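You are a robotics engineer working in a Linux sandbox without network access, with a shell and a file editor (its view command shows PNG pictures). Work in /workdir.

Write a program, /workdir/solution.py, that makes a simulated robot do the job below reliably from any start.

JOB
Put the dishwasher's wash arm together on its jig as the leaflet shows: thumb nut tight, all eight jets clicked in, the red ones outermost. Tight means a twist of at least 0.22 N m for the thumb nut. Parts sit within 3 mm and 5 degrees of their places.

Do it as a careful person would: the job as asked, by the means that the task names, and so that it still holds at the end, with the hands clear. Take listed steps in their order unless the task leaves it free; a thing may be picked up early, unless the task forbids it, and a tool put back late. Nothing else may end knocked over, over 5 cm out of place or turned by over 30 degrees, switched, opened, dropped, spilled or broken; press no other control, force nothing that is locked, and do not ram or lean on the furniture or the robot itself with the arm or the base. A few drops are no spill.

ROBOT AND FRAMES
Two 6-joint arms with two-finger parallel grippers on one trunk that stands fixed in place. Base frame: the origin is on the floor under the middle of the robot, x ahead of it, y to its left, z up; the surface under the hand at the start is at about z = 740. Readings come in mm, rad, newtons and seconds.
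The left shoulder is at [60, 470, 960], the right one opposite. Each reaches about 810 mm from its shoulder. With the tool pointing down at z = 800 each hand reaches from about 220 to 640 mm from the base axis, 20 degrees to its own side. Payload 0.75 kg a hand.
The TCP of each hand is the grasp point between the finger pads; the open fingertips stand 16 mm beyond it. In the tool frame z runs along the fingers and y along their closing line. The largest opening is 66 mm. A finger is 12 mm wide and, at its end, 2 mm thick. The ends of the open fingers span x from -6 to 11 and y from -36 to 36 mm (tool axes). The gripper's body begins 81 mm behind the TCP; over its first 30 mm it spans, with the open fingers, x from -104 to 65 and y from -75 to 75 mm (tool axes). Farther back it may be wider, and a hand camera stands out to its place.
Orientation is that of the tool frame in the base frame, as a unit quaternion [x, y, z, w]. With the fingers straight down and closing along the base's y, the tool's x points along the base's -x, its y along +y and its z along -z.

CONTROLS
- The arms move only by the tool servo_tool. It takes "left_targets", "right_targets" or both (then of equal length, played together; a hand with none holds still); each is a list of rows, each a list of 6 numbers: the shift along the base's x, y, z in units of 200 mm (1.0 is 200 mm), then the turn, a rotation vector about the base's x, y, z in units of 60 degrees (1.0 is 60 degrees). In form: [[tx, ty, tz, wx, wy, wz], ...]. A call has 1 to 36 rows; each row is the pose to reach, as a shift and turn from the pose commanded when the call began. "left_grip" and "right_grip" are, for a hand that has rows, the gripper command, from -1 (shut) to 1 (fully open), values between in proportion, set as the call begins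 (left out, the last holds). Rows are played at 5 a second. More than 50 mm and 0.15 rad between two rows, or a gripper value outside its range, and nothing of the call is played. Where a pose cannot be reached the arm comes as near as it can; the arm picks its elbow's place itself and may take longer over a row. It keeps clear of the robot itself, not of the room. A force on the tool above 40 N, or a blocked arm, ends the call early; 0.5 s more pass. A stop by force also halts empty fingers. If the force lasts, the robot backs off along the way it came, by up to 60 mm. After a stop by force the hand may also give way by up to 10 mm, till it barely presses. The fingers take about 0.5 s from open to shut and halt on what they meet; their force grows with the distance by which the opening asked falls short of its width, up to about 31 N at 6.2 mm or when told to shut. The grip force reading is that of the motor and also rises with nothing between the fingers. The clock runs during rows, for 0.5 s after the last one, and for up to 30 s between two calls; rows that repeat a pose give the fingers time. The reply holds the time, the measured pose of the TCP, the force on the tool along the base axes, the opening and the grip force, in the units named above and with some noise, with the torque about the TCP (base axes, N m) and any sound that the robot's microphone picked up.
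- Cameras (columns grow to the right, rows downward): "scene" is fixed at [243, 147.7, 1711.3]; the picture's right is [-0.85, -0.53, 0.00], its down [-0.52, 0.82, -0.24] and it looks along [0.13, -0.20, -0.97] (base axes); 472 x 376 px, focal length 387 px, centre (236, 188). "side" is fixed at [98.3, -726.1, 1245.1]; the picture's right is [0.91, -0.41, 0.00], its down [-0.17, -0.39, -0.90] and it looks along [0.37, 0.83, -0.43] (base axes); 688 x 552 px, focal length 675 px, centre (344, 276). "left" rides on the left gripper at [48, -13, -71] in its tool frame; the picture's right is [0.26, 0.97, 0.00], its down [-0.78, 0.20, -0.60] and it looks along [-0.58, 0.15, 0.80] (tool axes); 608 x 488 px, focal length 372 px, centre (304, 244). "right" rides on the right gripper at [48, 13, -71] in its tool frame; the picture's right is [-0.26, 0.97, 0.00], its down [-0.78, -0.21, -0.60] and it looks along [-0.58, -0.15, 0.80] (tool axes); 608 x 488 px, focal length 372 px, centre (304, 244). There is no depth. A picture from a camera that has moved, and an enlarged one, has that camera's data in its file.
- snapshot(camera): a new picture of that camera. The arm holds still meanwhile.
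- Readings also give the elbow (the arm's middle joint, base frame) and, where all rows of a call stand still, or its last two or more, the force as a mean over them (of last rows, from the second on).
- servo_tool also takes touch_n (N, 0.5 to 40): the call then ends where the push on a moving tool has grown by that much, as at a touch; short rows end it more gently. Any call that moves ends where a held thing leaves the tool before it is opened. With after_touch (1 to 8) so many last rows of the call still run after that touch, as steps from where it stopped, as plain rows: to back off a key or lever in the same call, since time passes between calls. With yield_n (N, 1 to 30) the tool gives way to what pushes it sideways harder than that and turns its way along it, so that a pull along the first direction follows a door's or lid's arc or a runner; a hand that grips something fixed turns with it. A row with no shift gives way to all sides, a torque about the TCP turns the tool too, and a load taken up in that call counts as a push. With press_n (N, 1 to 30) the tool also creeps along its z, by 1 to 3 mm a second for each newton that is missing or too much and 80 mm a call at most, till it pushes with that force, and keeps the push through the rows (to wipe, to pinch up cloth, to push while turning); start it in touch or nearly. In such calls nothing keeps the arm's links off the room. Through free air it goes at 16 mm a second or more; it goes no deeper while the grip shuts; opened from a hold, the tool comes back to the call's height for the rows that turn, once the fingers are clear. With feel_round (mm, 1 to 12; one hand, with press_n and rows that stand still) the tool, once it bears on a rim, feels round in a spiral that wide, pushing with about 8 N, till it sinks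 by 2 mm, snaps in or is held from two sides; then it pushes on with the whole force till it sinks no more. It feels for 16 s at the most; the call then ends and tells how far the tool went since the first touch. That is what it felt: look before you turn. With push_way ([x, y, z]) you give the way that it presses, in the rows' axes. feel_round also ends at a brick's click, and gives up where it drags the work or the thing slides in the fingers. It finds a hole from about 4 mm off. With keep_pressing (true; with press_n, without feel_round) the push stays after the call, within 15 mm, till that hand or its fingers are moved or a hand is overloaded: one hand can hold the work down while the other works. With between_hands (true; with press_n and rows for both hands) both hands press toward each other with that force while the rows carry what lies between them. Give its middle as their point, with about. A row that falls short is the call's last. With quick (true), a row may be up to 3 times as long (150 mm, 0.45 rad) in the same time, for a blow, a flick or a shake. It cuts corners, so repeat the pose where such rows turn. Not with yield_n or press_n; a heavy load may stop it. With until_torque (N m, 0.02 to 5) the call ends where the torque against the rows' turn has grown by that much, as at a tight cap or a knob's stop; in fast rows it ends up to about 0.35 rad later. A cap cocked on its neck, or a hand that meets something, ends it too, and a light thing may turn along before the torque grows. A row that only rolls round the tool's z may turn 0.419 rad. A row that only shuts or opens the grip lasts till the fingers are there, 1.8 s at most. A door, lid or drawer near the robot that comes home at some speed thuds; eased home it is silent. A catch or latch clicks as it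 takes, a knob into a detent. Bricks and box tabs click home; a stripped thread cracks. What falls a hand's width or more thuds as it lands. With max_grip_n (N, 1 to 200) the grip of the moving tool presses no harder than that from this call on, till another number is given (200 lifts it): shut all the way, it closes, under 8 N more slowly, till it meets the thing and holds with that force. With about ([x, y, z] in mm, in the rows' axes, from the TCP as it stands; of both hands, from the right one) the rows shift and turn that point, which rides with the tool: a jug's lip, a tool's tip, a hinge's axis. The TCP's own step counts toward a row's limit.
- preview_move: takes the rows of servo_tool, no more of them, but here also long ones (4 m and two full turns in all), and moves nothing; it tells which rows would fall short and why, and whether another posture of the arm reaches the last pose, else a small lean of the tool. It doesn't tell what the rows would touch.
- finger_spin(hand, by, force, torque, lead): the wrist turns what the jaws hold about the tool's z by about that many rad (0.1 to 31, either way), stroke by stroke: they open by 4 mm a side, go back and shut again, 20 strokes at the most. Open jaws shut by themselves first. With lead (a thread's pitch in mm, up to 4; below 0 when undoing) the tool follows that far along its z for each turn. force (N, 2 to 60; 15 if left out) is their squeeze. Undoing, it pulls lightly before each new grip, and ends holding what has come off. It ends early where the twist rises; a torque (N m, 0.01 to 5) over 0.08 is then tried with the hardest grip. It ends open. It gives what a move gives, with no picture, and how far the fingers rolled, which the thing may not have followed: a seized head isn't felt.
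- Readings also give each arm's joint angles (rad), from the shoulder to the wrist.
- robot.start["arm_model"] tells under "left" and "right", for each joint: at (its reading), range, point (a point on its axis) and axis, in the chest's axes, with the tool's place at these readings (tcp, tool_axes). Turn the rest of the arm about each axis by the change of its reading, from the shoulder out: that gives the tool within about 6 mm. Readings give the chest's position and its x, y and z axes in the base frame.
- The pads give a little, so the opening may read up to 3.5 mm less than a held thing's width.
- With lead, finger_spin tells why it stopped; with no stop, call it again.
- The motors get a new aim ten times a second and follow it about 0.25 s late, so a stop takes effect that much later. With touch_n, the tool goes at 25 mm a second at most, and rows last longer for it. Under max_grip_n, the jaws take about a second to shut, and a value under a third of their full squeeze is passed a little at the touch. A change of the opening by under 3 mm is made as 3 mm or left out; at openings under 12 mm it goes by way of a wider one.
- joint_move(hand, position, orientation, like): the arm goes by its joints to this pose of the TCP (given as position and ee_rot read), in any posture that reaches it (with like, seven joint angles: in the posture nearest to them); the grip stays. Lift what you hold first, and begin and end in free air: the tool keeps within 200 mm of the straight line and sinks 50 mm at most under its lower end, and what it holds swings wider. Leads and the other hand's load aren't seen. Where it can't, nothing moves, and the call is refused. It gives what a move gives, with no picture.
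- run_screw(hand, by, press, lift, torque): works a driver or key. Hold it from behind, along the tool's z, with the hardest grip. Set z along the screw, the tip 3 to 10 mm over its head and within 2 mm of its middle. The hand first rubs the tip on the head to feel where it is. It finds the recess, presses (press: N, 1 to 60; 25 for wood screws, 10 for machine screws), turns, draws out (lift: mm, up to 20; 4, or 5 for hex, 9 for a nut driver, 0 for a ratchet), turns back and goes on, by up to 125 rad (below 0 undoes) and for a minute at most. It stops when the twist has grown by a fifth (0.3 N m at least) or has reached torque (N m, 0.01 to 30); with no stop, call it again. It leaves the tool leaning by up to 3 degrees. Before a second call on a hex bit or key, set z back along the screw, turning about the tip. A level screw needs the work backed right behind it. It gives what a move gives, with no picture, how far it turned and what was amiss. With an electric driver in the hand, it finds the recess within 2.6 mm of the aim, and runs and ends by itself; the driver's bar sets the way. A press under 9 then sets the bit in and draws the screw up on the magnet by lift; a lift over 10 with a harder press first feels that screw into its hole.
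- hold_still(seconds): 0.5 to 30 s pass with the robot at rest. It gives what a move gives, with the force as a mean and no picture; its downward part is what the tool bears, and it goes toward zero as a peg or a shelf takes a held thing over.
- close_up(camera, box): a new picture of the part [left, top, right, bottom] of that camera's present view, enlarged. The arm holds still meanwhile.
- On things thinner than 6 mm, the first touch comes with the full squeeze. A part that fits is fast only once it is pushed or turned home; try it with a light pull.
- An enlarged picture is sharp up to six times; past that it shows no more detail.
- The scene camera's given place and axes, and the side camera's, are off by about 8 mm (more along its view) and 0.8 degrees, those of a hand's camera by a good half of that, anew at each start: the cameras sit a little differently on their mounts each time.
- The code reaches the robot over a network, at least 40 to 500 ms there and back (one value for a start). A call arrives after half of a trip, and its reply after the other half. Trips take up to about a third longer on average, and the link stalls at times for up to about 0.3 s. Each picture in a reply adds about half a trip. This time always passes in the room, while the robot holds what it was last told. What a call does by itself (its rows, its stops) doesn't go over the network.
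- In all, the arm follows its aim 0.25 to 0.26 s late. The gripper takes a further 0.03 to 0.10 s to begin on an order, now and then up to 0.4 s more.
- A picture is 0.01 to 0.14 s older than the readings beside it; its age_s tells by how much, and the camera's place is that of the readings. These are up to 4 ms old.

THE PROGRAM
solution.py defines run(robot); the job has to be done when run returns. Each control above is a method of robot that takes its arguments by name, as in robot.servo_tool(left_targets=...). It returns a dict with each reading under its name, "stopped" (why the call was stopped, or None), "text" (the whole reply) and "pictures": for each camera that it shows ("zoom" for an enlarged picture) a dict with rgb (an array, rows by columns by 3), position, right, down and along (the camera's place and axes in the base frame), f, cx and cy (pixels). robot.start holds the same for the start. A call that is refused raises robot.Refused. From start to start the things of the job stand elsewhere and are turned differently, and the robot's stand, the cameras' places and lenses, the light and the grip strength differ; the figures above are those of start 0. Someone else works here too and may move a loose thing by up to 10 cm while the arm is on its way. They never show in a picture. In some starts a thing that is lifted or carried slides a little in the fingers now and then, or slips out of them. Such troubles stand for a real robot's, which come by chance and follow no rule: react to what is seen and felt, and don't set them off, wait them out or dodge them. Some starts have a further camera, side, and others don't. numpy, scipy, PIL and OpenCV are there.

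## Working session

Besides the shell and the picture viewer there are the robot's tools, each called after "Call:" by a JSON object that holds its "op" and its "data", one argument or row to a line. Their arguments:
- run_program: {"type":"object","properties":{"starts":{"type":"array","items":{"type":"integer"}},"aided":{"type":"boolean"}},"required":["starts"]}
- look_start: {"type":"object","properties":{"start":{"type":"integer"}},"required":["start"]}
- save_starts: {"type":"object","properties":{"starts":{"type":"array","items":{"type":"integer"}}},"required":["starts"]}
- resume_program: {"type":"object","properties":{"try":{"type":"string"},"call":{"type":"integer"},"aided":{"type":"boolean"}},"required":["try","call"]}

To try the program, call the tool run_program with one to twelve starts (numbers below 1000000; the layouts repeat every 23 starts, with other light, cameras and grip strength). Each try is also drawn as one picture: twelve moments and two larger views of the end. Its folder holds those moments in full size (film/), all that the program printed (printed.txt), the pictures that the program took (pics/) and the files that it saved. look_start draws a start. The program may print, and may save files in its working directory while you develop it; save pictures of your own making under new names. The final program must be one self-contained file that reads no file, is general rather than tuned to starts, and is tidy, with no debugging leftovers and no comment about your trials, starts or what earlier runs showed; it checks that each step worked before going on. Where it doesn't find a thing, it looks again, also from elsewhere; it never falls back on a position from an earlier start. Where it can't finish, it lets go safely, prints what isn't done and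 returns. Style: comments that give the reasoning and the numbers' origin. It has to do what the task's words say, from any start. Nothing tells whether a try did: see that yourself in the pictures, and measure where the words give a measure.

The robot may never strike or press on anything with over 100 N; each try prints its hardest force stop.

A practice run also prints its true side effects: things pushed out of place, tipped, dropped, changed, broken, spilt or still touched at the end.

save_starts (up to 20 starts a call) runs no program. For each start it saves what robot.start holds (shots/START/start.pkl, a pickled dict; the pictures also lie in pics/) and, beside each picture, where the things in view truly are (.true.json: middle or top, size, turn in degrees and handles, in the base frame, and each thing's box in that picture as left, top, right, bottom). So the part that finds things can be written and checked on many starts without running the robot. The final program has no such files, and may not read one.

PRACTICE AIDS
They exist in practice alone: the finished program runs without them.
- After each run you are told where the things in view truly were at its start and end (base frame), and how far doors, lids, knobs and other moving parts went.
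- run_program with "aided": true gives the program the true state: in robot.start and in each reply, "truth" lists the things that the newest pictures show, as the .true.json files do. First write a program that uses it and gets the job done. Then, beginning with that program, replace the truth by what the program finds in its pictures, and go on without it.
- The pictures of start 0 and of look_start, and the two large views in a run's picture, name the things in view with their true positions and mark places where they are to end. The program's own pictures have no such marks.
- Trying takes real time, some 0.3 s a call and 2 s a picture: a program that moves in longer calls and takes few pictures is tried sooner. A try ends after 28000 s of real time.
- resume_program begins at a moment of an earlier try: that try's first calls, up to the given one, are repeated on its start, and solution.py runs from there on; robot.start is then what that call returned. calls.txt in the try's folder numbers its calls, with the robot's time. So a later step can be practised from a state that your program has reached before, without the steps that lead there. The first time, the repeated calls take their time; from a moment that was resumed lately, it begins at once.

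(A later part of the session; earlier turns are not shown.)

```bash
cd /workdir && cat src/p5_survey.py src/p6_bench.py
```

```text
# ---------------------------------------------------------------- finding the things

TABLE = 741.0          # the mat's level in the map; the calibration takes up any difference
AREA = ((190, 790), (-400, 540))       # x and y of the bench as far as either arm could work on it
SCENE_DOUBT = np.diag([8, 8, 15, 0.014, 0.014, 0.014])         # the scene camera's stated errors, mm and rad


def mosaic(robot, camera, area, mm_per_px=0.7):
    """One sharp picture of an area of the bench, put together from enlargements of a fixed camera."""
    whole = View(robot.start["pictures"][camera])
    (x0, x1), (y0, y1) = area
    grid = np.array([[x, y, TABLE + z] for x in np.linspace(x0, x1, 25) for y in np.linspace(y0, y1, 25) for z in (0, 60)])
    uv = whole.project(grid[whole.shows(grid, 0)]) + 0.5
    zoom = float(np.clip(np.linalg.norm(grid.mean(0) - whole.T[:3, 3]) / whole.f / mm_per_px, 1, 6))
    low, high, tile = uv.min(0), uv.max(0), whole.size / zoom
    size = np.ceil((high - low) * zoom).astype(int)
    centre = (whole.centre + 0.5 - low) * zoom
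    total, weight = np.zeros((*size[::-1], 3), np.float32), np.zeros(size[::-1], np.float32)
    # Tiles overlap a little and fade into each other, so that their seams make no edges.
    fade = np.outer(*(np.minimum(np.minimum(np.arange(n), np.arange(n)[::-1]), 12) for n in whole.size[::-1]))
    counts = np.maximum(1, np.ceil((high - low) / tile / 0.95)).astype(int)
    for i, j in np.ndindex(*counts):
        middle = low + (np.array([i, j]) + 0.5) * (high - low) / counts
        if not (np.abs(uv - middle) < tile / 2).all(1).any():
            continue
        corner = np.clip(middle - tile / 2, 0, whole.size - tile)
        part = robot.close_up(camera=camera, box=np.r_[corner, corner + tile].tolist())["pictures"]["zoom"]
        k = zoom * whole.f / part["f"]
        M = np.column_stack([k * np.eye(2), centre - 0.5 - k * (np.array([part["cx"], part["cy"]]) - 0.5)])
        share = cv2.warpAffine(fade.astype(np.float32), M, tuple(size))
        total += share[..., None] * cv2.warpAffine(part["rgb"], M, tuple(size), flags=cv2.INTER_CUBIC,
                                                    borderMode=cv2.BORDER_REPLICATE)
        weight += share
    rgb = (total / np.maximum(weight, 1e-6)[..., None]).round().astype(np.uint8)
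    return View({**robot.start["pictures"][camera], "rgb": rgb, "f": zoom * whole.f, "cx": centre[0], "cy": centre[1]})


def colour_mask(view, kind):
    """Where the picture has this kind's colour. Ratios bear up under any light; 12 quiets dark grain."""
    r, g, b = np.moveaxis(cv2.GaussianBlur(view.rgb.astype(np.float32), (0, 0), 1.0) + 12, 2, 0)
    if kind == "blue jet":
        return (b > 1.28 * g) & (b > 1.5 * r)
    if kind in ("red jet", "tray"):
        return (r > 1.75 * g) & (r > 1.75 * b)
    if kind == "thumb nut":                # brass, which glare turns pale
        return (r > 1.3 * b) & (g > 1.3 * b) & (r > 0.93 * g)
    if kind == "mat":
        return (g > 1.12 * r) & (g > b)
    return np.maximum(np.maximum(r, g), b) < 1.45 * np.minimum(np.minimum(r, g), b)


def silhouette(view, things, box=None):
    """Which pixels (of the box left, top, right, bottom) the things cover."""
    left, top, right, bottom = (0, 0, *view.size) if box is None else box
    out = np.zeros((bottom - top, right - left), np.uint8)
    for thing in things:
        for corners in thing.shape.hulls:
            uv = np.clip(view.project(apply(thing.T, corners)) - [left, top], -4000, 4000)
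            cv2.fillConvexPoly(out, cv2.convexHull(np.round(16 * uv).astype(np.int32)), 1, shift=4)
    return out > 0


def colour_share(view, thing, mask, others=()):
    """How much of what the view shows of the thing has the mask's colour, and how many pixels that is."""
    uv = view.project(apply(thing.T, thing.shape.corners))
    box = np.r_[np.clip(uv.min(0), 0, view.size - 2), np.clip(uv.max(0) + 1, 1, view.size)].astype(int)
    box[2:] = np.maximum(box[2:], box[:2] + 1)
    shown = silhouette(view, [thing], box) & ~silhouette(view, others, box)
    return mask[box[1]:box[3], box[0]:box[2]][shown].sum() / max(shown.sum(), 1), int(shown.sum())


def level_grid(area, level):
    """Points a mm apart over an area at a height above the bench; x runs along the rows."""
    x, y = np.meshgrid(np.arange(*area[0], 1.0), np.arange(*area[1], 1.0))
    return np.dstack([x, y, np.full_like(x, TABLE + level)])


def find_patch(view, kind, area, level):
    """The mat or the tray: the rectangle round the largest patch of its colour, or None."""
    points = level_grid(area, level)
    mask = view.pixels(colour_mask(view, kind).astype(np.uint8), view.project(points)) * view.shows(points)
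    mask = cv2.morphologyEx(mask, cv2.MORPH_CLOSE, np.ones((5, 5)))
    mask = cv2.morphologyEx(mask, cv2.MORPH_OPEN, np.ones((25, 25)))        # drops what is as small as a jet
    outlines = cv2.findContours(mask, cv2.RETR_EXTERNAL, cv2.CHAIN_APPROX_SIMPLE)[0]
    if not outlines:
        return None
    largest = max(outlines, key=cv2.contourArea)
    middle, (length, width), yaw = cv2.minAreaRect(np.vstack(outlines) if kind == "mat" else largest)
    return Thing(kind, pose(np.r_[points[0, 0, :2] + middle, TABLE], turn((yaw + 90 * (width > length)) * DEG * UP)))


def find_mat(view):
    """The mat. Its known size also corrects the camera, which may be 40 mm off along its view."""
    results = []
    for shift in range(-42, 43, 14):
        view.T = view.given @ pose(shift * UP)
        mat = find_patch(view, "mat", AREA, 0)
        if mat:
            support = fit({view: [mat]}, {mat: loose(20, 0.03), (view,): SCENE_DOUBT}, (4, 3) + FINE)[0][mat][0]
            results.append((support - abs(shift) / 1000, view.T, mat))
    if not results:
        raise Trouble("the mat isn't in sight")
    _, view.T, mat = max(results, key=lambda r: r[0])
    return mat


def outline_matches(view, kind, area, level, yaws, count):
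    """Poses on the bench at which the edges that this kind has at that level best match the picture."""
    points = level_grid(area, level)
    field = direction_field(view.pixels(view.image, view.project(points)), 2, 0.8)
    field *= view.shows(points[::2, ::2])[:field.shape[0], :field.shape[1], None]
    E = SHAPES[kind].edges
    E = E[(np.abs(E[:, 2] - level) < 2.5) & (np.abs(E[:, 5]) < 0.1)]
    best, turns = np.full(field.shape[:2], -1, np.float32), np.zeros(field.shape[:2])
    for yaw in yaws:
        R = turn(yaw * UP)
        at = (E[:, :3] @ R.T)[:, :2] / 2
        half = np.ceil(np.abs(at).max(0)).astype(int)
        template = direction_template(at + half, np.cross(UP, E[:, 3:6] @ R.T), 2 * half[::-1] + 1, 1 / len(E))
        padded = cv2.copyMakeBorder(field, half[1], half[1], half[0], half[0], cv2.BORDER_CONSTANT)
        score = cv2.matchTemplate(padded, template, cv2.TM_CCORR)
        turns[score > best], best = yaw, np.maximum(score, best)
    found = []
    for _ in range(count):
        u, v = cv2.minMaxLoc(best)[3]
        found.append(pose(points[2 * v, 2 * u] + [0.5, 0.5, -level], turn(turns[v, u] * UP)))
        cv2.circle(best, (u, v), 4, -1, -1)
    return found


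# For each kind: the level of its plainest edges, and the turns (degrees) to try.
SEARCHES = {"jig": (6, np.arange(0, 180, 2)), "drainer": (16, np.arange(0, 180, 3)),
            "wash arm": (BAR, np.arange(0, 180, 1.5)), "thumb nut": (18, [0]), "bush": (FLANGE, [0]),
            "thrust ring": (RING_HEIGHT, [0])}
ROUND, JETS = ("bush", "thrust ring", "thumb nut"), {"blue jet": 6, "red jet": 2}


def level_under(point, things):
    """Height of what a small thing would rest on there: the jig's plate, the drainer or the bench."""
    for thing in things:
        height = {"jig": 6, "drainer": 16}.get(thing.kind)
        if height and thing.distance(np.r_[point[:2], TABLE + 3]) < 2:
            return TABLE + height
    return TABLE


def find_thing(view, kind, area, known, masks=()):
    """The likeliest thing of this kind that isn't one of the known ones, or None."""
    level, yaws = SEARCHES[kind]
    mask, brightness = colour_mask(view, kind), view.rgb.mean(2)
    # Ring and bush have no hue; the one is darker than the bench as a whole, the other lighter.
    mask &= {"thrust ring": brightness < np.median(brightness), "bush": brightness > np.median(brightness)}.get(kind, True)
    best, best_score = None, 0.5
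    for T in outline_matches(view, kind, area, level, np.array(yaws) * DEG, 12 if kind in ROUND else 3):
        if kind in ROUND:
            floor = level_under(T[:3, 3], known)
            T[:3, 3] = view.on_level(view.project(T[:3, 3] + level * UP), floor + level) - level * UP
        thing = Thing(kind, T)
        if hidden(view.T[:3, 3], np.array([thing.p + (level + 1) * UP]), known)[0]:
            continue                       # these edges belong to a known thing, or to one up on the spindle
        score, count = fit({view: [thing]}, {thing: loose(4, 0.03)}, (4, 3) + FINE, known, masks)[0][thing]
        if kind in ROUND:
            score *= min(1, colour_share(view, thing, mask, masks)[0] / 0.6)
        if count > 15 and score > best_score:
            best, best_score = thing, score
    return best


def lying(kind, point, yaw):
    return Thing(kind, pose(point, axes_along(heading(yaw))))


def jet_freedom(jet, shift=2.0):
    """Likely errors of a jet that lies or stands on something; it may also rest aslant on an edge."""
    basis = np.zeros((6, 5))
    basis[:3, :3], basis[3:, 3:] = np.diag([shift, shift, 0.5]), jet.T[:3, :2] * [0.2, 0.05]
    return basis


def find_jets(view, kind, area, known, masks=()):
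    """All jets of this colour but the known ones, the thickest patch of colour first."""
    mask = colour_mask(view, kind)
    same = [t for t in known if t.kind == kind or (kind, t.kind) == ("red jet", "tray")]
    mask &= ~cv2.dilate(silhouette(view, same).astype(np.uint8), np.ones((7, 7))).astype(bool)
    mask = cv2.morphologyEx(mask.astype(np.uint8), cv2.MORPH_CLOSE, np.ones((3, 3)))
    # Glare and the nozzle leave holes in the colour.
    cv2.drawContours(mask, cv2.findContours(mask, cv2.RETR_EXTERNAL, cv2.CHAIN_APPROX_SIMPLE)[0], -1, 1, cv2.FILLED)
    found = []
    for _ in range(40):
        _, radius, _, peak = cv2.minMaxLoc(cv2.distanceTransform(mask, cv2.DIST_L2, 5))
        if radius < 4:
            break
        floor = level_under(view.on_level(peak, TABLE + 13.5), known)
        centre = view.on_level(peak, floor + JET_RADIUS)
        px_per_mm = view.f / max((centre - view.T[:3, 3]) @ view.T[:3, 2], 1)
        jet = None
        if 4.5 < radius / px_per_mm < 11.5 and all(low < c < high for c, (low, high) in zip(centre, area)):
            guesses = [lying(kind, centre + shift * heading(yaw), yaw)
                       for yaw in np.arange(24) * np.pi / 12 for shift in (-3, 0, 3)]
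            for way, height in ((UP, -JET_END), (-UP, JET_TIP), (UP, -JET_SHOULDER)):
                guesses.append(Thing(kind, pose(view.on_level(peak, floor + height), axes_along(way))))
            jet = best_jet(view, guesses, mask > 0, known + found, masks)
        if jet:
            found.append(jet)
            mask[cv2.dilate(silhouette(view, [jet]).astype(np.uint8), np.ones((5, 5))) > 0] = 0
        cv2.circle(mask, peak, int(radius) + 2, 0, -1)
    return found


def best_jet(view, guesses, mask, others, masks):
    """Refines the guesses that cover the most colour and the least else; returns the best, or None."""
    def cover(jet):
        share, count = colour_share(view, jet, mask)
        return count * (share - 0.45)

    best, best_score = None, 0.0
    guesses = sorted(guesses, key=cover, reverse=True)
    tried = []
    for jet in guesses:
        if len(tried) == 3:
            break
        if all(angle_between(jet.axis, axis) > 0.9 for axis in tried):
            tried.append(jet.axis)
            support = fit({view: [jet]}, {jet: jet_freedom(jet)}, FINE, others, masks)[0][jet][0]
            score = cover(jet) * (1 + support)
            if score > best_score and support > 0.5 and colour_share(view, jet, mask, masks)[0] > 0.55:
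                best, best_score = jet, score
    return best


# ---------------------------------------------------------------- the map of the bench

class Bench:
    """Where everything is. The first survey sets the frame; the arms are calibrated against it."""

    def __init__(self, robot):
        self.robot, self.things, self.scene_camera, self.area = robot, [], None, AREA
        self.failures = []                 # tool poses at which something went wrong
        self.doubted = []                  # places at which a thing seemed to be missing

    def all(self, *kinds, fitted=None):
        return [t for t in self.things if t.kind in kinds and fitted in (None, t.fitted)]

    def one(self, kind):
        if not self.all(kind):
            raise Trouble(f"the {kind} isn't in sight")
        return self.all(kind)[0]

    def missing(self):
        """The kinds of which the map has too few."""
        return [kind for kind in [*SEARCHES, *JETS] if len(self.all(kind)) < JETS.get(kind, 1)]

    def doubt(self, thing):
        """Whether this is the first time that the thing seems to be missing from that place."""
        self.doubted.append(thing.p)
        return all(np.linalg.norm(p - thing.p) > 5 for p in self.doubted[:-1])

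    def freedom(self, thing, shift):
        """Likely errors of a thing's place in the map, for fit; None for what can't have moved."""
        if thing.kind == "jig":
            return None
        if thing.kind in JETS and not thing.fitted:
            return jet_freedom(thing, shift)
        if thing.kind in JETS:
            return loose(0.2, 0, 0.01, shift)
        if thing.kind in ROUND:
            return loose(shift, 0, 0.02, 0.4)
        return loose(shift, shift / 150, 0.002, 0.3)

    def survey(self, likely=(), view=None):
        """Finds all loose things anew with the scene camera. The arms have to be out of its way.

        likely lists (kind, goals, rises) to try first: up on the jig a thing shows beside its true place."""
        view = view or mosaic(self.robot, "scene", self.area)
        first = self.scene_camera is None
        if first:
            mat = find_mat(view)
            # Parts lie on the mat or close by; beyond it stand the leaflet and the next station.
            corners = apply(mat.T, mat.shape.corners)
            self.area = np.column_stack([corners.min(0)[:2] - [40, 40], corners.max(0)[:2] + [45, 190]])
            self.things = [mat]
        else:
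            view.T = self.scene_camera
        before = self.things
        self.things = [t for t in before if t.fitted or t.kind in ("mat", "jig")]
        self.things += filter(None, [find_patch(view, "tray", self.area + [[-60, 0], [0, 120]], 20)])
        for kind, goals, rises in likely:
            self.things += filter(None, [self.find_in_place(view, kind, goals, rises)])
        self.search(view, before)
        if first:
            # The known sizes and the level bench correct the camera's height and tilt, and so the map's scale.
            free = {t: jet_freedom(t, 20) if t.kind in JETS else loose(20, 0.03) for t in self.things}
            fit({view: self.things}, {**free, (view,): SCENE_DOUBT})
            self.scene_camera = view.T

    def search(self, view, before=(), masks=()):
        """Adds to the map what it lacks and the view shows; before are places worth trying first."""
        for kind in SEARCHES:
            for old in [t for t in before if t.kind == kind and not self.all(kind)]:
                if fit({view: [old]}, {old: self.freedom(old, 1)}, FINE, self.things, masks)[0][old][0] > 0.7:
                    self.things.append(old)
            if not self.all(kind):
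                self.things += filter(None, [find_thing(view, kind, self.area, self.things, masks)])
        for kind, count in JETS.items():
            mask = colour_mask(view, kind)
            for old in [t for t in before if t.kind == kind and not t.fitted][:count - len(self.all(kind))]:
                # A hand's camera may have seen it better than this one can: it stays as mapped if it is still there.
                trial = old.moved(old.T)
                if (fit({view: [trial]}, {trial: loose(0.7)}, FINE, self.things)[0][trial][0] > 0.65
                        and colour_share(view, trial, mask)[0] > 0.8 and all(t.distance(old.p) > 4 for t in self.all(*JETS))):
                    self.things.append(old)
            self.things += find_jets(view, kind, self.area, self.things, masks)[:count - len(self.all(kind))]

    def find_in_place(self, view, kind, goals, rises, masks=()):
        """A thing of this kind that sits in one of these places, or is stuck so far over it; else None."""
        best, best_score, mask = None, 0.55, colour_mask(view, kind)
        for thing in (Thing(kind, shifted(goal, rise * UP)) for rise in rises for goal in goals):
            share, count = fit({view: [thing]}, {thing: loose(0.4, 0.004, 0.015, 1.5)}, (4,) + FINE, self.things, masks)[0][thing]
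            share *= min(1, colour_share(view, thing, mask, masks)[0] / 0.5)
            if count > 15 and share > best_score:
                best, best_score = thing, share
            if best_score > 0.72:
                break
        log('in place', kind, best_score, best and best.p - goals[0][:3, 3], best and angle_between(best.axis, UP) / DEG, view=view, things=[best] if best else [], masks=masks)
        return best

    def look(self, arm, focus=None):
        """Takes a picture with the hand's camera, learns from it where the hand truly is, and, with a
        thing in focus, where that thing is. Returns the view and each thing's support in it."""
        view, q, expected = arm.view(), arm.q, arm.T
        masks, nominal = arm.masks(), view.T
        things = [t for t in self.things if t is not arm.held]
        poses, results = {t: t.T for t in things}, []
        for attempt in range(3):
            basis = np.linalg.cholesky(arm.calibration.doubt(q))
            basis[:3] += np.cross(basis[3:].T, nominal[:3, 3] - expected[:3, 3]).T
            # How far, as an angle at the camera, the bench may be from where it is expected in the picture.
            depth = nominal[2, 3] - TABLE + 50
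            unsure = np.linalg.norm(basis[3:]) + np.linalg.norm(basis[:3]) / depth
            view.T = nominal
            starts = [nominal] if unsure < 0.03 else rough_camera_poses(view, things, masks, min(2 * unsure, 0.2))
            if results and unsure > 0.1:
                # Near things alone may agree under a wrong pose: swing the best one so far round them.
                best = max(results, key=lambda r: r[0])[1]
                starts = [turned_about(best, apply(best, depth * UP), s * attempt * 0.04 * best[:3, k])
                          for s in (-1, 1) for k in range(3)]
            for view.T in starts or [nominal]:
                free = {t: self.freedom(t, 2.0 if t is focus else 0.2 if t.fitted else 0.7) for t in things}
                free = {(view,): basis, **{t: b for t, b in free.items() if b is not None}}
                support, doubts = fit({view: things}, free, FINE if unsure < 0.008 else WIDE, masks=masks)
                share, count = np.array(list(support.values())).T
                results.append(((share * count).sum() / (count.sum() + 20), view.T, doubts[view, ], support,
                                {t: t.T for t in things}))
                for t in things:
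                    t.T = poses[t]
            score, view.T, doubt, support, seen = max(results, key=lambda r: r[0])
            log('look', arm.hand, 'unsure %.3f score %.2f' % (unsure, score), step_between(expected, view.T @ inverse(arm.mount)) * [1, 1, 1, 57, 57, 57], view=view, things=[t.moved(seen[t]) for t in things] if seen else [], masks=masks)
            if score > (0.5 if unsure < 0.1 else 0.6):
                break
            if unsure < 0.03 and sum(n for t, (_, n) in support.items() if t is not focus) < 90:
                view.T = nominal           # too little of the bench is in view to learn from
                return view, support
            arm.calibration.loosen(0.15 * (attempt + 1))
        else:
            raise Trouble(f"the {arm.hand} hand's picture doesn't match the map")
        actual = view.T @ inverse(arm.mount)
        shift = np.eye(6)
        shift[:3, 3:] = np.cross(np.eye(3), actual[:3, 3] - view.T[:3, 3]).T
        arm.calibration.learn(q, step_between(expected, actual), shift @ doubt @ shift.T)
        if focus:
            focus.T = seen[focus]
        return view, support

    # --- room for the hand

    def clearance(self, T, gap, skip=(), held=None, reach=0.0, standin=None):
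        """Least distance (mm) between the hand at T and everything else; its body counts 6 mm larger.

        held are further points in the tool frame, standin a further thing; up to x = reach there is room."""
        finger = FINGER_SKIN + [0, gap / 2, 0]
        parts = [finger, finger * [1, -1, 1], BODY_SKIN] + ([] if held is None else [held])
        points = apply(T, np.vstack(parts))
        extra = np.repeat([0, 0, 6, 0][:len(parts)], [len(p) for p in parts])
        height = points[:, 2] - TABLE
        (_, far), (_, left) = self.area
        # A fingertip may brush the bench. The leaflet leans back from the mat's far edge by over 15 degrees;
        # the next station's parts are under 180 mm high.
        room = np.minimum.reduce([3 * height - 2 * extra, max(far - 45, reach) + 0.27 * height - points[:, 0],
                                  np.maximum(left - 20 - points[:, 1], height - 180)])
        least = (room - extra).min()
        low = height < 140
        points, extra = points[low], extra[low]
        for thing in [t for t in self.things if t not in skip and t.kind != "mat"] + ([standin] if standin else []):
            local = apply(inverse(thing.T), points)
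            near = ((local > thing.shape.low - 25) & (local < thing.shape.high + 25)).all(1)
            if near.any():
                least = min(least, (thing.distance(points[near]) - extra[near]).min())
        return least
```

```bash
cd /workdir && cat src/p7_plan.py; cat dev/devhook.py dev/full.py dev/build.py
```

```text
# ---------------------------------------------------------------- choosing how to hold and where to go

GOOD, BEARABLE = 4.5, 16.0             # costs of plans: one to take as it is, the worst to take at all


class Hold:
    """A way to hold a thing: the tool's z and y and the point between the fingers, in the thing's frame.

    The fingers' inner faces converge, so they grip with their ends; these reach depth past the point.
    width is the least that they close to on it, span what they have to pass on the way down."""

    def __init__(self, point, depth, z, y, width, cost, final=True, span=None):
        R = axes_along(z, y)
        self.in_hand = inverse(pose(point - R @ [FINGER_X, 0, 16 - depth], R))
        self.width, self.span, self.cost = width, span or width, cost
        self.final = final                 # the thing can be fitted in this hold

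    def become(self, in_hand):
        """This hold, as it has turned out."""
        hold = copy.copy(self)
        hold.in_hand = in_hand
        return hold


def slanted(lean):
    return np.array([np.sin(lean * DEG), 0, -np.cos(lean * DEG)])


def round_holds(height, width, turns=(0,)):
    """Holds on an upright cylinder, from above or leaning."""
    return [Hold(height * UP, 3 - lean / 30, R @ slanted(lean), s * R @ Y_AXIS, width, (lean / 35) ** 2)
            for lean in range(0, 56, 5) for s in (-1, 1) for R in [turn(a * DEG * UP) for a in turns]]


# A lying jet taken at 45 degrees from its tip's side stands upright once the hand leans 45 degrees the other
# way. The other holds only serve to lay it out for that: round the head, or end to end.
JET_HOLDS = ([Hold(2 * UP, 2.5, slanted(45), -Y_AXIS, 2 * JET_RADIUS, 0.0)]
             + [Hold(0 * UP, 3, slanted(90 + lean), s * Y_AXIS, 2 * JET_RADIUS, abs(lean) / 90, False)
                for lean in range(-45, 46, 15) for s in (-1, 1)]
             + [Hold(-2.5 * UP, 3, X_AXIS, s * UP, JET_TIP - JET_END, 2.0, False) for s in (-1, 1)])
HOLDS = {"bush": round_holds(19, 18), "thrust ring": round_holds(7.5, 32), "thumb nut": round_holds(13.5, 34),
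         "wash arm": round_holds(25, 31.6, range(0, 180, 15)), "blue jet": JET_HOLDS, "red jet": JET_HOLDS}


def odd_holds(bench, arms, jet):
    """The best of many random pinches, askew or on the stem, for a jet in a corner or at the end of the reach.

    Leaning by 53 degrees, the hand's camera just clears the bench."""
    random, skin, rated = np.random.default_rng(len(bench.failures)), jet.shape.skin(2), []
    for _ in range(40000):
        yaw, tilt, lean = random.uniform(-1, 1, 3) * [180, 20, 53] * DEG
        R = about(2, yaw) @ about(0, tilt) @ about(1, lean) @ np.diag([-1, 1, -1])
        point = random.choice([0, 0, 3, -3, JET_END + 3.5]) * UP
        tool = pose(apply(jet.T, point) - R @ [FINGER_X, 0, 13], R)
        slack, arm = max(((a.kinematics.slack(a.calibration.rough_joints(tool)), a) for a in arms), key=lambda s: s[0])
        if slack < 0.03:
            continue
        _, y, z = axes = R.T @ jet.T[:3, :3]
        across = np.array([p[1] for p in (skin - point) @ axes.T if abs(p[0]) < 7 and p[2] < 3])
        # Askew between the fingers it may turn or slip out; even then it has come out of its corner.
        hold = Hold(point + y * (across.max() + across.min()) / 2, 3, z, y, 9, 2.2 + 4 * abs(y[2]) * np.hypot(*y[:2]),
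                    False, np.ptp(across))
        room = bench.clearance(jet.T @ inverse(hold.in_hand), hold.span + 7, [jet], reach=jet.p[0] + 25, standin=jet)
        rated.append((hold.cost + 0.3 / (slack + 0.05) + 6 * R[2, 1] ** 2 + 3 / max(room, 1e-3) ** 1.5, hold))
        if len(rated) > 2500:
            break
    return [hold for _, hold in sorted(rated, key=lambda r: r[0])[:12]]


def alike(kind):
    """The turns about its own z that leave a thing as it is."""
    return np.array([pose(R=about(2, a * DEG)) for a in range(0, 360, 180 if kind == "wash arm" else 15)])


class Stand:
    """Where a thing is taken or set down: its pose T, the tool's pose, the opening to come or go with
    and the room that the hand has there."""

    def __init__(self, cost=np.inf, T=None, tool=None, gap=None, room=0.0):
        self.cost, self.T, self.tool, self.gap, self.room = cost, T, tool, gap, room


def back_off(tool):
    """The pose from which the hand's camera has a close view of what the fingers are about to meet."""
    return shifted(tool, 22 * UP - 20 * tool[:3, 2])


def lookout(arm, tool, point):
    """A pose farther back, from which the camera looks down on the point and sees its surroundings."""
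    z = tool[:3, 2]
    # With the camera on the lower side of a leaning hand the view is nearly level: straighten up for it.
    pitch = unit(np.cross(z, -UP)) * max(0, -0.7 * tool[2, 0])
    for share in (1, 0.7, 0.4, 0):
        T = turned_about(shifted(tool, 22 * UP - 55 * z), point, share * pitch)
        q = arm.joints_for(T)
        if arm.kinematics.slack(q) > 0.03 and arm.kinematics.deck_room(q) > 0:
            return T
    return shifted(back_off(tool), 20 * UP)


def best_stand(bench, arm, hold, thing, places, limit, near=None, charges=0.0):
    """The best way for this arm to have the thing at one of these poses in this hold, if it costs under limit.

    near is a tool pose from which it shouldn't turn far; charges are further costs, one for each place."""
    turns = alike(thing.kind)
    poses = (np.array(places)[:, None] @ turns).reshape(-1, 4, 4)
    tools = poses @ inverse(hold.in_hand)
    q = arm.calibration.rough_joints(tools)
    slack = arm.kinematics.slack(q)
    # Near a joint's end there is no room for corrections; a rolled forearm yields to the side;
    # a level closing line grips most evenly.
    costs = (0.3 / (np.abs(slack) + 0.05) + 0.1 * q[:, 3] ** 2 + 6 * tools[:, 2, 1] ** 2
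             + np.repeat(np.broadcast_to(charges, len(places)), len(turns)))
    costs[(slack < 0.03) | ((tools[:, 2, :3] @ BODY_CORNERS.T).min(1) + tools[:, 2, 3] < TABLE + 6)] = np.inf
    if near is not None:
        costs += 3 * (3 - np.einsum("nij,ij->n", tools[:, :3, :3], near[:3, :3]))
    for failed in bench.failures:              # what went wrong once is better tried another way
        costs += 1.5 * (np.linalg.norm(tools[:, :3] - failed[:3], axis=1) < [0.35, 0.35, 0.35, 12]).all(1)
    best = Stand(limit)
    for i in np.argsort(costs):
        if costs[i] >= best.cost:
            break
        costs[i] += 12 / max(arm.kinematics.deck_room(q[i]), 1e-3) ** 1.2
        for side in (7, 4.5, 2.5) if costs[i] < best.cost else ():
            gap, reach = hold.span + 2 * side, poses[i, 0, 3] + 25
            room = bench.clearance(tools[i], gap, [thing], reach=reach, standin=thing.moved(poses[i]))
            cost = costs[i] + 3 / max(room, 1e-3) ** 1.5
            if cost < best.cost and all(bench.clearance(way, gap, [thing], reach=reach) > min(room, 1)
                                        for way in (shifted(tools[i], 12 * UP), back_off(tools[i]))):
                best = Stand(cost, poses[i], tools[i], gap, room)
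            if room > side - 1.5 or room < -6:
                break
    return best if best.T is not None else Stand()


class Plan:
    def __init__(self, arm, thing, hold, pick, place):
        self.arm, self.thing, self.hold, self.pick, self.place = arm, thing, hold, pick, place
        self.cost = hold.cost + pick.cost + place.cost


def best_plan(bench, arms, things, holds, places, limit, charges=0.0):
    """The cheapest way to bring one of the things to one of the poses, or None; with no poses, to take one."""
    best = None
    for hold, arm in itertools.product(sorted(holds, key=lambda h: h.cost), arms):
        room = (best.cost if best else limit) - hold.cost
        if room < np.min(charges) + 0.2:
            break
        pick, thing = min(((best_stand(bench, arm, hold, t, [t.T], room - np.min(charges)), t) for t in things),
                          key=lambda option: option[0].cost)
        if pick.T is not None:
            place = best_stand(bench, arm, hold, thing, places, room - pick.cost, charges=charges) if places else Stand(0)
            if pick.cost + place.cost < room:
                best = Plan(arm, thing, hold, pick, place)
    return best


def fitting_plan(bench, arms, things, goals, limit):
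    return best_plan(bench, arms, things, [h for h in HOLDS[things[0].kind] if h.final], goals, limit)


def exposure(bench, thing, points):
    """A cost for carrying the thing to these points. What slips out rolls some 100 mm, more from higher up,
    so the way should be short and end well inside the bench's open edges (the near and the right one)."""
    inside = (points[..., :2] - bench.area[:, 0] - 25).min(-1)
    return np.linalg.norm((points - thing.p)[..., :2], axis=-1) / 180 + np.maximum(130 - inside, 0) / 70


def free_spots(bench, thing, also=()):
    """Points on the mat with room round them, the roomiest, handiest and safest first."""
    mat = bench.one("mat")
    points = apply(mat.T, [[x, y, 0] for x in range(-220, 221, 20) for y in range(-150, 151, 20)])
    room = np.min([t.distance(points + z * UP) for t in [*bench.things, *also] for z in (3, 45)
                   if t is not thing and t is not mat], axis=0)
    shoulder = np.hypot(points[:, 0] - 60, np.abs(points[:, 1]) - 470)
    # From 330 to 560 mm off a shoulder the hand can point straight down as well as lean.
    worth = (np.minimum(room, 55) - 0.3 * np.maximum(np.abs(shoulder - 445) - 115, 0)
             - 0.3 * np.maximum(320 - points[:, 0], 0) - 15 * exposure(bench, thing, points))
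    spots = []
    for i in np.argsort(-worth):
        if room[i] > 28 and all(np.linalg.norm(points[i] - s) > 35 for s in spots):
            spots.append(points[i])
    return spots[:12]


def resting_poses(thing, spot):
    """Ways for the thing to rest at this spot."""
    if thing.kind not in JETS:
        return [pose(spot)]
    return [lying(thing.kind, spot + JET_RADIUS * UP, yaw * DEG).T for yaw in range(0, 360, 30)]


def effort(bench, arms, thing):
    """What it costs just to take the thing, in any hold."""
    plan = best_plan(bench, arms, [thing], HOLDS[thing.kind], [], BEARABLE)
    return plan.cost if plan else BEARABLE


def restaging_plan(bench, arms, thing, goals, later):
    """A plan to lay the thing where it can be taken well for a goal, once the bench is as in later.

    Its cost counts the onward plan's, too. At a higher charge any roomy spot will do as a first stage."""
    places, charges, now = [], [], thing.moved(thing.T)
    for spot in free_spots(bench, thing, later.things):
        for thing.T in resting_poses(thing, spot):
            onward = fitting_plan(later, arms, [thing], goals, GOOD)
            if onward or np.linalg.norm(now.p - spot) > 60:
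                places.append(thing.T)
                charges.append((onward.cost if onward else GOOD + 2) + exposure(bench, now, spot))
        thing.T = now.T
    if not places:
        return None
    best = best_plan(bench, arms, [thing], HOLDS[thing.kind], places, 2 * BEARABLE, charges)
    if thing.kind in JETS and (not best or best.hold.cost + best.pick.cost > GOOD + 0.5):
        holds = odd_holds(bench, arms, thing)
        best = best_plan(bench, arms, [thing], holds, places, best.cost if best else 3 * BEARABLE, charges) or best
    return best


def pushing_plan(bench, arms, bar, goals):
    """A plan to push the wash arm along by one end, to where its boss can be taken. Its pick and place
    are where the fingers begin and end."""
    best, now, others = None, bar.T, [t for t in bench.things if t is not bar and t.kind != "mat"]
    tips = Thing("fingertips", pose(), Shape().box((0, 0.1), (0, 0.1), (0, 0.1)))
    for way in (-1, 1):
        for length in (45, 70, 100):
            bar.T = now @ pose(way * length * X_AXIS)
            if min(t.distance(apply(bar.T, bar.shape.skin(8))).min() for t in others) < 4:
                break
            onward, back = fitting_plan(bench, arms, [bar], goals, BEARABLE), (now - bar.T)[:3, 3]
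            tips.T = bar.T @ pose(way * (bar.shape.low[0] - 14) * X_AXIS)
            plan = onward and best_plan(bench, arms, [tips], round_holds(9, 0), [], BEARABLE)
            if plan and all(bench.clearance(shifted(plan.pick.tool, share * back), 0, [bar], reach=bar.p[0] + 25) > 2
                            for share in np.linspace(0, 1, 8)):
                plan.pick, plan.place = Stand(tool=shifted(plan.pick.tool, back)), plan.pick
                plan.thing, plan.cost = bar, plan.cost / 2 + onward.cost
                best = plan if not best or plan.cost < best.cost else best
    bar.T = now
    return best
import pickle, time, os, traceback
np.set_printoptions(precision=2,suppress=True,linewidth=200)
def dump(name,obj): pickle.dump(obj,open(name+'.pkl','wb'))
def vdict(v): return dict(rgb=v.rgb,f=v.f,cx=v.centre[0]+.5,cy=v.centre[1]+.5,position=v.given[:3,3],right=v.given[:3,0],down=v.given[:3,1],along=v.given[:3,2],T=v.T)
_n=[0]; _t0=time.time()
def log(*a,view=None,things=(),masks=()):
    tag=''
    if view is not None:
        _n[0]+=1; tag='#%03d'%_n[0]; os.makedirs('o',exist_ok=True)
        im=(255*(view.rgb[:,:,::-1]/255.)**.7).astype(np.uint8).copy()
        for ts,ms,col in((things,masks,(255,0,255)),(masks[:1],(),(0,255,255))):
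            for t in ts:
                E=visible_edges(view,t,things,ms,spacing=6)
                for u,v in view.project(apply(t.T,E[:,:3])): cv2.circle(im,(int(u*16),int(v*16)),10,col,-1,cv2.LINE_AA,4)
        cv2.putText(im,tag+' '+str(a[0]),(4,16),0,.6,(0,255,0),1); cv2.imwrite('o/%03d.jpg'%_n[0],im,[1,92])
    with open('log.txt','a') as f: print('%4.0f'%(time.time()-_t0),tag,*[('%.2f'%x if isinstance(x,float) else [round(float(y),2) for y in x] if isinstance(x,list) and x and isinstance(x[0],float) else x) for x in a],file=f)
def desc(p):
    if not p: return 'NONE'
    f=lambda s:'%.1f l%d g%d'%(s.cost,angle_between(s.tool[:3,2],-UP)/DEG,s.gap-p.hold.width)
    return '%s %s %s[%.1f: %s > %s]'%(p.thing.kind,p.thing.p.round(),p.arm.hand[0],p.cost,f(p.pick),f(p.place))
class Proxy:
    """counts calls, records them for analysis"""
    def __init__(s,r,start=None,n=0): s.r=r; s.start=start or r.start; s.Refused=r.Refused; s.n=n; s.clock=0
    def __getattr__(s,k):
        if k.startswith('__') or k=='r': raise AttributeError(k)
        f=getattr(s.r,k)
        def g(**kw):
            s.n+=1; _P[0]=s; rep=f(**kw); s.clock=rep.get('clock',s.clock)
            t=[l for l in rep['text'].splitlines() if not l.startswith(('clock','left_','right_','chest')) and 'joints allow' not in l and 'stops so far' not in l]
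            if t and k not in('snapshot','close_up'): log('   TEXT',k,' | '.join(t)[:300])
            return rep
        return g
    def __getstate__(s): return dict(start={k:v for k,v in s.start.items()},n=s.n,clock=s.clock)
    def __setstate__(s,d): s.__dict__.update(d)
_P=[None]
def _plain(o,memo):
    if id(o) in memo: return memo[id(o)]
    if isinstance(o,Shape): return ('@shape',[k for k,v in SHAPES.items() if v is o][0])
    if type(o).__name__ in('Proxy','Thing','Bench','Arm','Hands','Job','Kinematics','Calibration','Plan','Hold','Stand'):
        d={}; memo[id(o)]=r=['@obj',type(o).__name__,d]
        d.update({k:_plain(v,memo) for k,v in o.__dict__.items() if k not in('r','Refused')}); return r
    if isinstance(o,list): return [_plain(v,memo) for v in o]
    if isinstance(o,dict): return {k:_plain(v,memo) for k,v in o.items() if k!='pictures' or 'arm_model' in o}
    return o
def _back(o,memo,robot):
    if isinstance(o,tuple) and o and isinstance(o[0],str) and o[0]=='@shape': return SHAPES[o[1]]
    if isinstance(o,list) and o and isinstance(o[0],str) and o[0]=='@obj':
        if id(o) not in memo:
            x=memo[id(o)]=object.__new__(globals()[o[1]]); x.__dict__.update({k:_back(v,memo,robot) for k,v in o[2].items()})
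            if o[1]=='Proxy': x.r=robot; x.Refused=robot.Refused; _P[0]=x
        return memo[id(o)]
    if isinstance(o,list): return [_back(v,memo,robot) for v in o]
    if isinstance(o,dict): return {k:_back(v,memo,robot) for k,v in o.items()}
    return o
def checkpoint(name,*objs):
    n=_P[0].n; dump('cp%d'%n,_plain(list(objs),{})); log('CHECKPOINT',name,'call',n,'clock',_P[0].clock)
def restore(robot,path):
    o=_back(pickle.load(open(path,'rb')),{},robot); H=o[0]
    for k in('failures','doubted'): H.bench.__dict__.setdefault(k,[])
    for a in H.arms:
        for k,v in dict(calibrated=True,snapped=False,hold=None).items(): a.__dict__.setdefault(k,v)
    return o
def state(arm,goal=None,tool=False):
    T=arm.T@arm.in_hand if arm.held and not tool else arm.T
    with open('forces.txt','a') as f: print(arm.hand[0],*np.r_[arm.q,arm.lead,arm.reading('wrist_force'),arm.reading('moment')].round(5),file=f)
    s='' if goal is None else 'off %s tilt %.1f'%(T[:3,3]-goal[:3,3],angle_between(T[:3,2],goal[:3,2])/DEG)
    return '%s F %s M %s lead %s'%(s,np.array(arm.reading('wrist_force')),np.array(arm.reading('moment')),(arm.lead*1000).round())
def run(robot):
    H=Job(Proxy(robot))
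    try: H.work()
    except Exception: log('CRASH',traceback.format_exc()); print(traceback.format_exc())
    print('open',[s[0] for s in H.open_steps()],'clock',H.bench.robot.clock)
import glob,sys
s=''.join(open(f).read() for f in sorted(glob.glob('/workdir/src/p[0-9]*.py')))
if len(sys.argv)>1: s+='\n\n'+open('/workdir/dev/devhook.py').read()+'\n\n'+open(sys.argv[1]).read()
open('/workdir/solution.py','w').write(s.rstrip()+'\n'); compile(s,'s','exec'); print(len(s.splitlines()),'lines')
```

```bash
cd /workdir && cat dev/T dev/S dev/L; for s in 23 32 33; do echo == $s; grep -n -E "held thumb|line up|TROUBLE|plan thumb|thumb nut over" runs/031_start$s/log.txt | sed -n '1,60p' | awk '/plan thumb/{p=1} p' | head -24 | cut -c1-170; done
```

```text
#!/bin/bash
# only troubles
for r in "$@"; do for d in /workdir/runs/$r*; do echo "== $d $(grep -c detour $d/log.txt) detours, $(grep -c 'heard: snap' $d/log.txt) snaps"; grep -n -E 'TROUBLE|CRASH|Error|TEXT' $d/log.txt | grep -v 'heard: snap$\|torque grew' | sed 's/:.*\(TEXT servo_tool\|TROUBLE\)//; s/  */ /g; s/hand out of reach, approached as far as the arm can/OOR/; s/(1 is at the shoulder)//; s/click in a/>/; s/; the commanded.*//' | cut -c1-120 | uniq -f1 -c | sed 's/^ *1 //; s/^ *//'; done; done
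#!/bin/bash
# short log: only plans and troubles
for r in "$@"; do for d in /workdir/runs/$r*; do echo "== $d"; grep -E 'TROUBLE|CRASH|Error|TEXT|plan|detour|refound|in place|stroke' $d/log.txt | grep -v ' look \| mount \|heard: snap$' | sed 's/  */ /g; s/\[ /[/g; s/ \]/]/g; s/CHECKPOINT //; s/TEXT servo_tool //; s/\. / /g; s/\.\]/]/g' | cut -c1-130; done; done
#!/bin/bash
# show a log tersely: dev/L run [from [to]]
f=$(ls -d /workdir/runs/$1* | tail -1)/log.txt
grep -v 'joints allow' $f | sed 's/  */ /g; s/\[ /[/g; s/ \]/]/g' | sed -n "${2:-1},${3:-\$}p" | cut -c1-200
== 23
157: 416  plan thumb nut [ 356. -245.  741.] r[1.5: 0.6 l10 g14 > 0.8 l10 g14]
167: 440 #038 held thumb nut [0.85] [-1.19 -0.34  1.91  0.53 -3.05  0.24]
168: 460  CHECKPOINT thumb nut over call 228 clock 345.10
170: 461 #040 held thumb nut [0.78] [ 0.5   0.02 -0.04  0.17  1.89 -0.16]
171: 461  line up [-1.53 -3.87 -9.25  1.9   2.05 -0.03]
173: 464 #042 held thumb nut [0.75, 0.73, 0.9] [ -3.2    0.11  -1.5    0.99 -15.1    0.42]
174: 464  line up [ -2.41   1.62   1.49   3.45 -15.45  -0.09]
176: 469 #044 held thumb nut [0.85] [ 3.1  -0.16  1.21  0.07 13.75  0.21]
177: 469  line up [  3.95   0.69 -15.45  -4.27  13.5    0.06]
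179: 473 #046 held thumb nut [0.77] [ 0.49 -0.55 -0.21  1.99  1.47  0.02]
180: 473  line up [ -0.12  -0.19 -13.33  -2.24   0.95   0.03]
181: 475  TROUBLE put the thumb nut on the thumb nut doesn't line up with its place 
183: 494 #048 held thumb nut [0.77] [-0.49  0.02  0.26 -0.12 -1.37 -0.28]
194: 526  plan thumb nut [ 355. -245.  742.] r[1.5: 0.6 l8 g14 > 0.8 l10 g14]
205: 546 #053 held thumb nut [0.65, 0.91] [ 0.75  0.34  1.25 -1.2   2.56 -0.26]
206: 565  CHECKPOINT thumb nut over call 281 clock 417.70
208: 566 #055 held thumb nut [0.89] [ 0.14 -0.12 -0.03  0.25  0.77 -0.04]
209: 566  line up [ -1.01  -0.95 -10.36   0.69   1.24  -0.01]
328: 920  line up [-1.47 -0.7  -8.93  1.07 -1.   -0.01]
382:1038  line up [ -2.13   0.06 -11.85  -0.5   -0.15   0.  ]
437:1159  line up [ -3.29   1.06 -11.07  -0.14  -0.34   0.  ]
490:1284  line up [  0.53   2.02 -16.15  -2.26  -0.69   0.01]
493:1286  line up [ -0.78   0.26 -10.25  -0.06   0.17  -0.  ]
551:1421  line up [ -2.52   0.38 -17.55  -1.19  -1.17   0.01]
== 32
197: 504  plan thumb nut [ 384. -117.  741.] r[1.8: 0.7 l15 g14 > 0.9 l15 g14]
207: 529 #040 held thumb nut [0.87] [-2.11 -0.7   1.71  1.82 -4.49  0.33]
208: 551  CHECKPOINT thumb nut over call 293 clock 417.60
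210: 552 #042 held thumb nut [0.86] [ 0.21 -0.04  0.01  0.68  0.77  0.13]
211: 552  line up [  1.49  -4.61 -11.41  -0.04   1.15  -0.  ]
213: 555 #044 held thumb nut [0.82] [ 0.88  0.13 -0.21 -0.48  2.66  0.18]
214: 555  line up [-0.38  1.83 -4.62 -0.95  2.43 -0.01]
216: 559 #046 held thumb nut [0.86] [-0.89 -0.37  0.24  1.12 -2.67  0.5 ]
217: 559  line up [-1.46 -0.85 -0.93 -0.08 -2.88 -0.03]
219: 562 #048 held thumb nut [0.94] [ 2.21  0.68 -0.74 -1.71  6.2  -0.55]
220: 562  line up [ 2.16  1.84  7.74 -0.97  5.55 -0.09]
221: 563  TROUBLE put the thumb nut on the thumb nut doesn't line up with its place 
223: 583 #050 held thumb nut [0.8] [-2.08 -0.57  0.46  1.49 -6.44  0.12]
234: 611  plan thumb nut [ 349. -211.  741.] r[1.7: 0.6 l13 g14 > 0.9 l15 g14]
245: 631 #055 held thumb nut [0.69, 0.9] [ 0.12 -0.15  1.29  0.74  0.69 -0.13]
247: 633  TROUBLE put the thumb nut on the right arm was stopped in row 5 (right hand): the held thing left the tool; the commanded pose is now the measured one 
251: 652  plan thumb nut [ 349. -211.  742.] r[1.7: 0.6 l12 g14 > 0.9 l15 g14]
263: 672 #060 held thumb nut [0.71, 0.9] [ 0.08  0.22  0.97 -0.46  3.   -0.05]
264: 689  CHECKPOINT thumb nut over call 377 clock 523.90
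266: 691 #062 held thumb nut [0.84] [ 0.03 -0.05 -0.38  1.21 -1.15  0.36]
267: 691  line up [-0.73 -0.28 -8.41  1.29 -2.24 -0.  ]
269: 694 #064 held thumb nut [0.85] [-0.35 -0.3  -1.12  2.53 -5.28  1.43]
270: 694  line up [ 0.6   1.06  4.59  0.99 -6.64 -0.13]
272: 697 #066 held thumb nut [0.91] [ 0.12 -0.25  0.32  0.66  0.91  0.  ]
== 33
171: 416  plan thumb nut [316.  15. 741.] l[1.9: 0.9 l15 g14 > 0.8 l15 g14]
182: 435 #038 held thumb nut [0.82] [-1.67  0.5   1.59 -2.14 -4.89 -0.5 ]
183: 440  CHECKPOINT thumb nut over call 245 clock 334.80
185: 441 #040 held thumb nut [0.96] [ 1.54 -0.58 -0.06  1.96  5.1   0.67]
186: 441  line up [ -0.96   4.22 -17.25   3.84   4.39   0.14]
188: 444 #042 held thumb nut [0.86] [-1.58  0.89  0.71 -2.38 -4.05 -0.62]
189: 444  line up [  0.24  -0.73 -16.97  -3.07  -3.31   0.08]
191: 447 #044 held thumb nut [0.84] [-0.37  0.32  0.19 -1.   -0.85 -0.36]
192: 447  line up [ 0.51 -0.63 -7.51 -1.44 -2.11  0.03]
194: 449 #046 held thumb nut [0.89] [ 1.99 -1.02 -0.79  2.67  5.28  0.86]
195: 449  line up [ 0.06 -0.4  -0.47  4.51  4.24  0.14]
196: 451  TROUBLE put the thumb nut on the thumb nut doesn't line up with its place 
198: 456 #048 held thumb nut [0.8] [-1.95  0.77  0.82 -1.66 -5.52 -0.48]
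209: 487  plan thumb nut [553. 270. 741.] l[1.7: 0.7 l15 g14 > 0.8 l15 g14]
224: 514 #053 held thumb nut [0.85] [-1.57  0.59  2.34 -2.31 -5.1  -0.68]
225: 518  CHECKPOINT thumb nut over call 297 clock 401.60
227: 519 #055 held thumb nut [0.89] [ 1.62 -0.46 -0.35  0.82  5.25  0.51]
228: 519  line up [  0.95  -0.89 -16.93   4.54   2.76   0.07]
230: 521 #057 held thumb nut [0.8] [-0.49  0.57  0.48 -1.69 -1.03 -0.27]
231: 522  line up [ -0.98   1.13 -18.05  -0.37  -1.94   0.01]
378: 908  line up [ -0.62  -1.02 -10.96  -0.08  -1.56   0.  ]
430:1025  line up [ 3.85 -1.84 -5.3  -1.1  -0.77  0.01]
433:1028  line up [-1.32 -0.39  0.17  0.35 -0.38 -0.  ]
485:1156  line up [  1.66  -0.43 -13.43   0.62  -1.19  -0.01]
```

```bash
cd /workdir && cat dev/mm.py dev/rp.py dev/lib.py; python dev/mm.py 2 1 runs/031_start33/o/038.jpg runs/031_start33/o/040.jpg runs/031_start33/o/042.jpg runs/031_start33/o/046.jpg
```

```text
import sys,cv2,numpy as np
def mont(files,out,n=3,scale=1.0):
    ims=[]
    for f in files:
        im=cv2.imread(f) if isinstance(f,str) else f.copy()
        if scale!=1: im=cv2.resize(im,None,fx=scale,fy=scale,interpolation=cv2.INTER_AREA)
        if isinstance(f,str): cv2.putText(im,f.split('/')[-1][:-4],(4,14),0,0.5,(0,255,255),1)
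        ims.append(im)
    h=max(i.shape[0] for i in ims); w=max(i.shape[1] for i in ims)
    o=np.zeros((h*((len(ims)+n-1)//n),w*min(n,len(ims)),3),np.uint8)
    for k,i in enumerate(ims): o[k//n*h:k//n*h+i.shape[0],k%n*w:k%n*w+i.shape[1]]=i
    cv2.imwrite(out,o)
if __name__=='__main__':
    mont(sys.argv[3:],'/workdir/dev/m.png',int(sys.argv[1]),float(sys.argv[2]))
"""replays the saved scene enlargements of a run: view_of(run, first_call) -> mosaic View"""
exec(open('/workdir/dev/lib.py').read())
exec(open('/workdir/dev/devhook.py').read().replace("def log(","def log_("))
import os
class R:
    class Refused(Exception): pass
def pic(path):
    d=json.load(open(path[:-4]+'.json')); d=d.get('camera',d) if isinstance(d.get('camera'),dict) else d
    d=dict(d); d['rgb']=cv2.imread(path)[:,:,::-1].copy(); return d
class Replay:
    def __init__(s,run,start,after=0):
        s.start=start; s.files=[f for f in sorted(glob.glob(f'/workdir/runs/{run}/pics/*_zoom.png'),key=lambda f:int(os.path.basename(f).split('_')[0])) if int(os.path.basename(f).split('_')[0])>after]
    def close_up(s,**k): return {'pictures':{'zoom':pic(s.files.pop(0))}}
def load(run,cp=None):
    cps=sorted(glob.glob(f'/workdir/runs/{run}/cp*.pkl'),key=lambda f:int(f.split('cp')[-1][:-4]))
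    return restore(R(),f'/workdir/runs/{run}/cp{cp}.pkl' if cp else cps[0])[0]
def first_view(run):
    H=load(run); return H,mosaic(Replay(run,H.bench.robot.start),'scene',AREA)
import glob, sys, pickle, json, time
sys.path.insert(0,'/workdir/dev')
for _f in sorted(glob.glob('/workdir/src/p[1-9]*.py')): exec(compile(open(_f).read(),_f,'exec'))
from mm import mont
np.set_printoptions(precision=2,suppress=True,linewidth=200)
def overlay(view,things,masks=(),up=1,gamma=.75,col=(255,0,255),im=None):
    if im is None: im=cv2.resize((255*(view.rgb[:,:,::-1]/255.)**gamma).astype(np.uint8),None,fx=up,fy=up,interpolation=cv2.INTER_CUBIC).copy()
    for t in things:
        E=visible_edges(view,t,things,masks,spacing=5/up)
        for u,v in (view.project(apply(t.T,E[:,:3]))+.5)*up-.5: cv2.circle(im,(int(u*16),int(v*16)),12,col,-1,cv2.LINE_AA,4)
    return im
def readpose(r,h): return pose(r[h+'_position'],Rotation.from_quat(r[h+'_ee_rot']).as_matrix())
```

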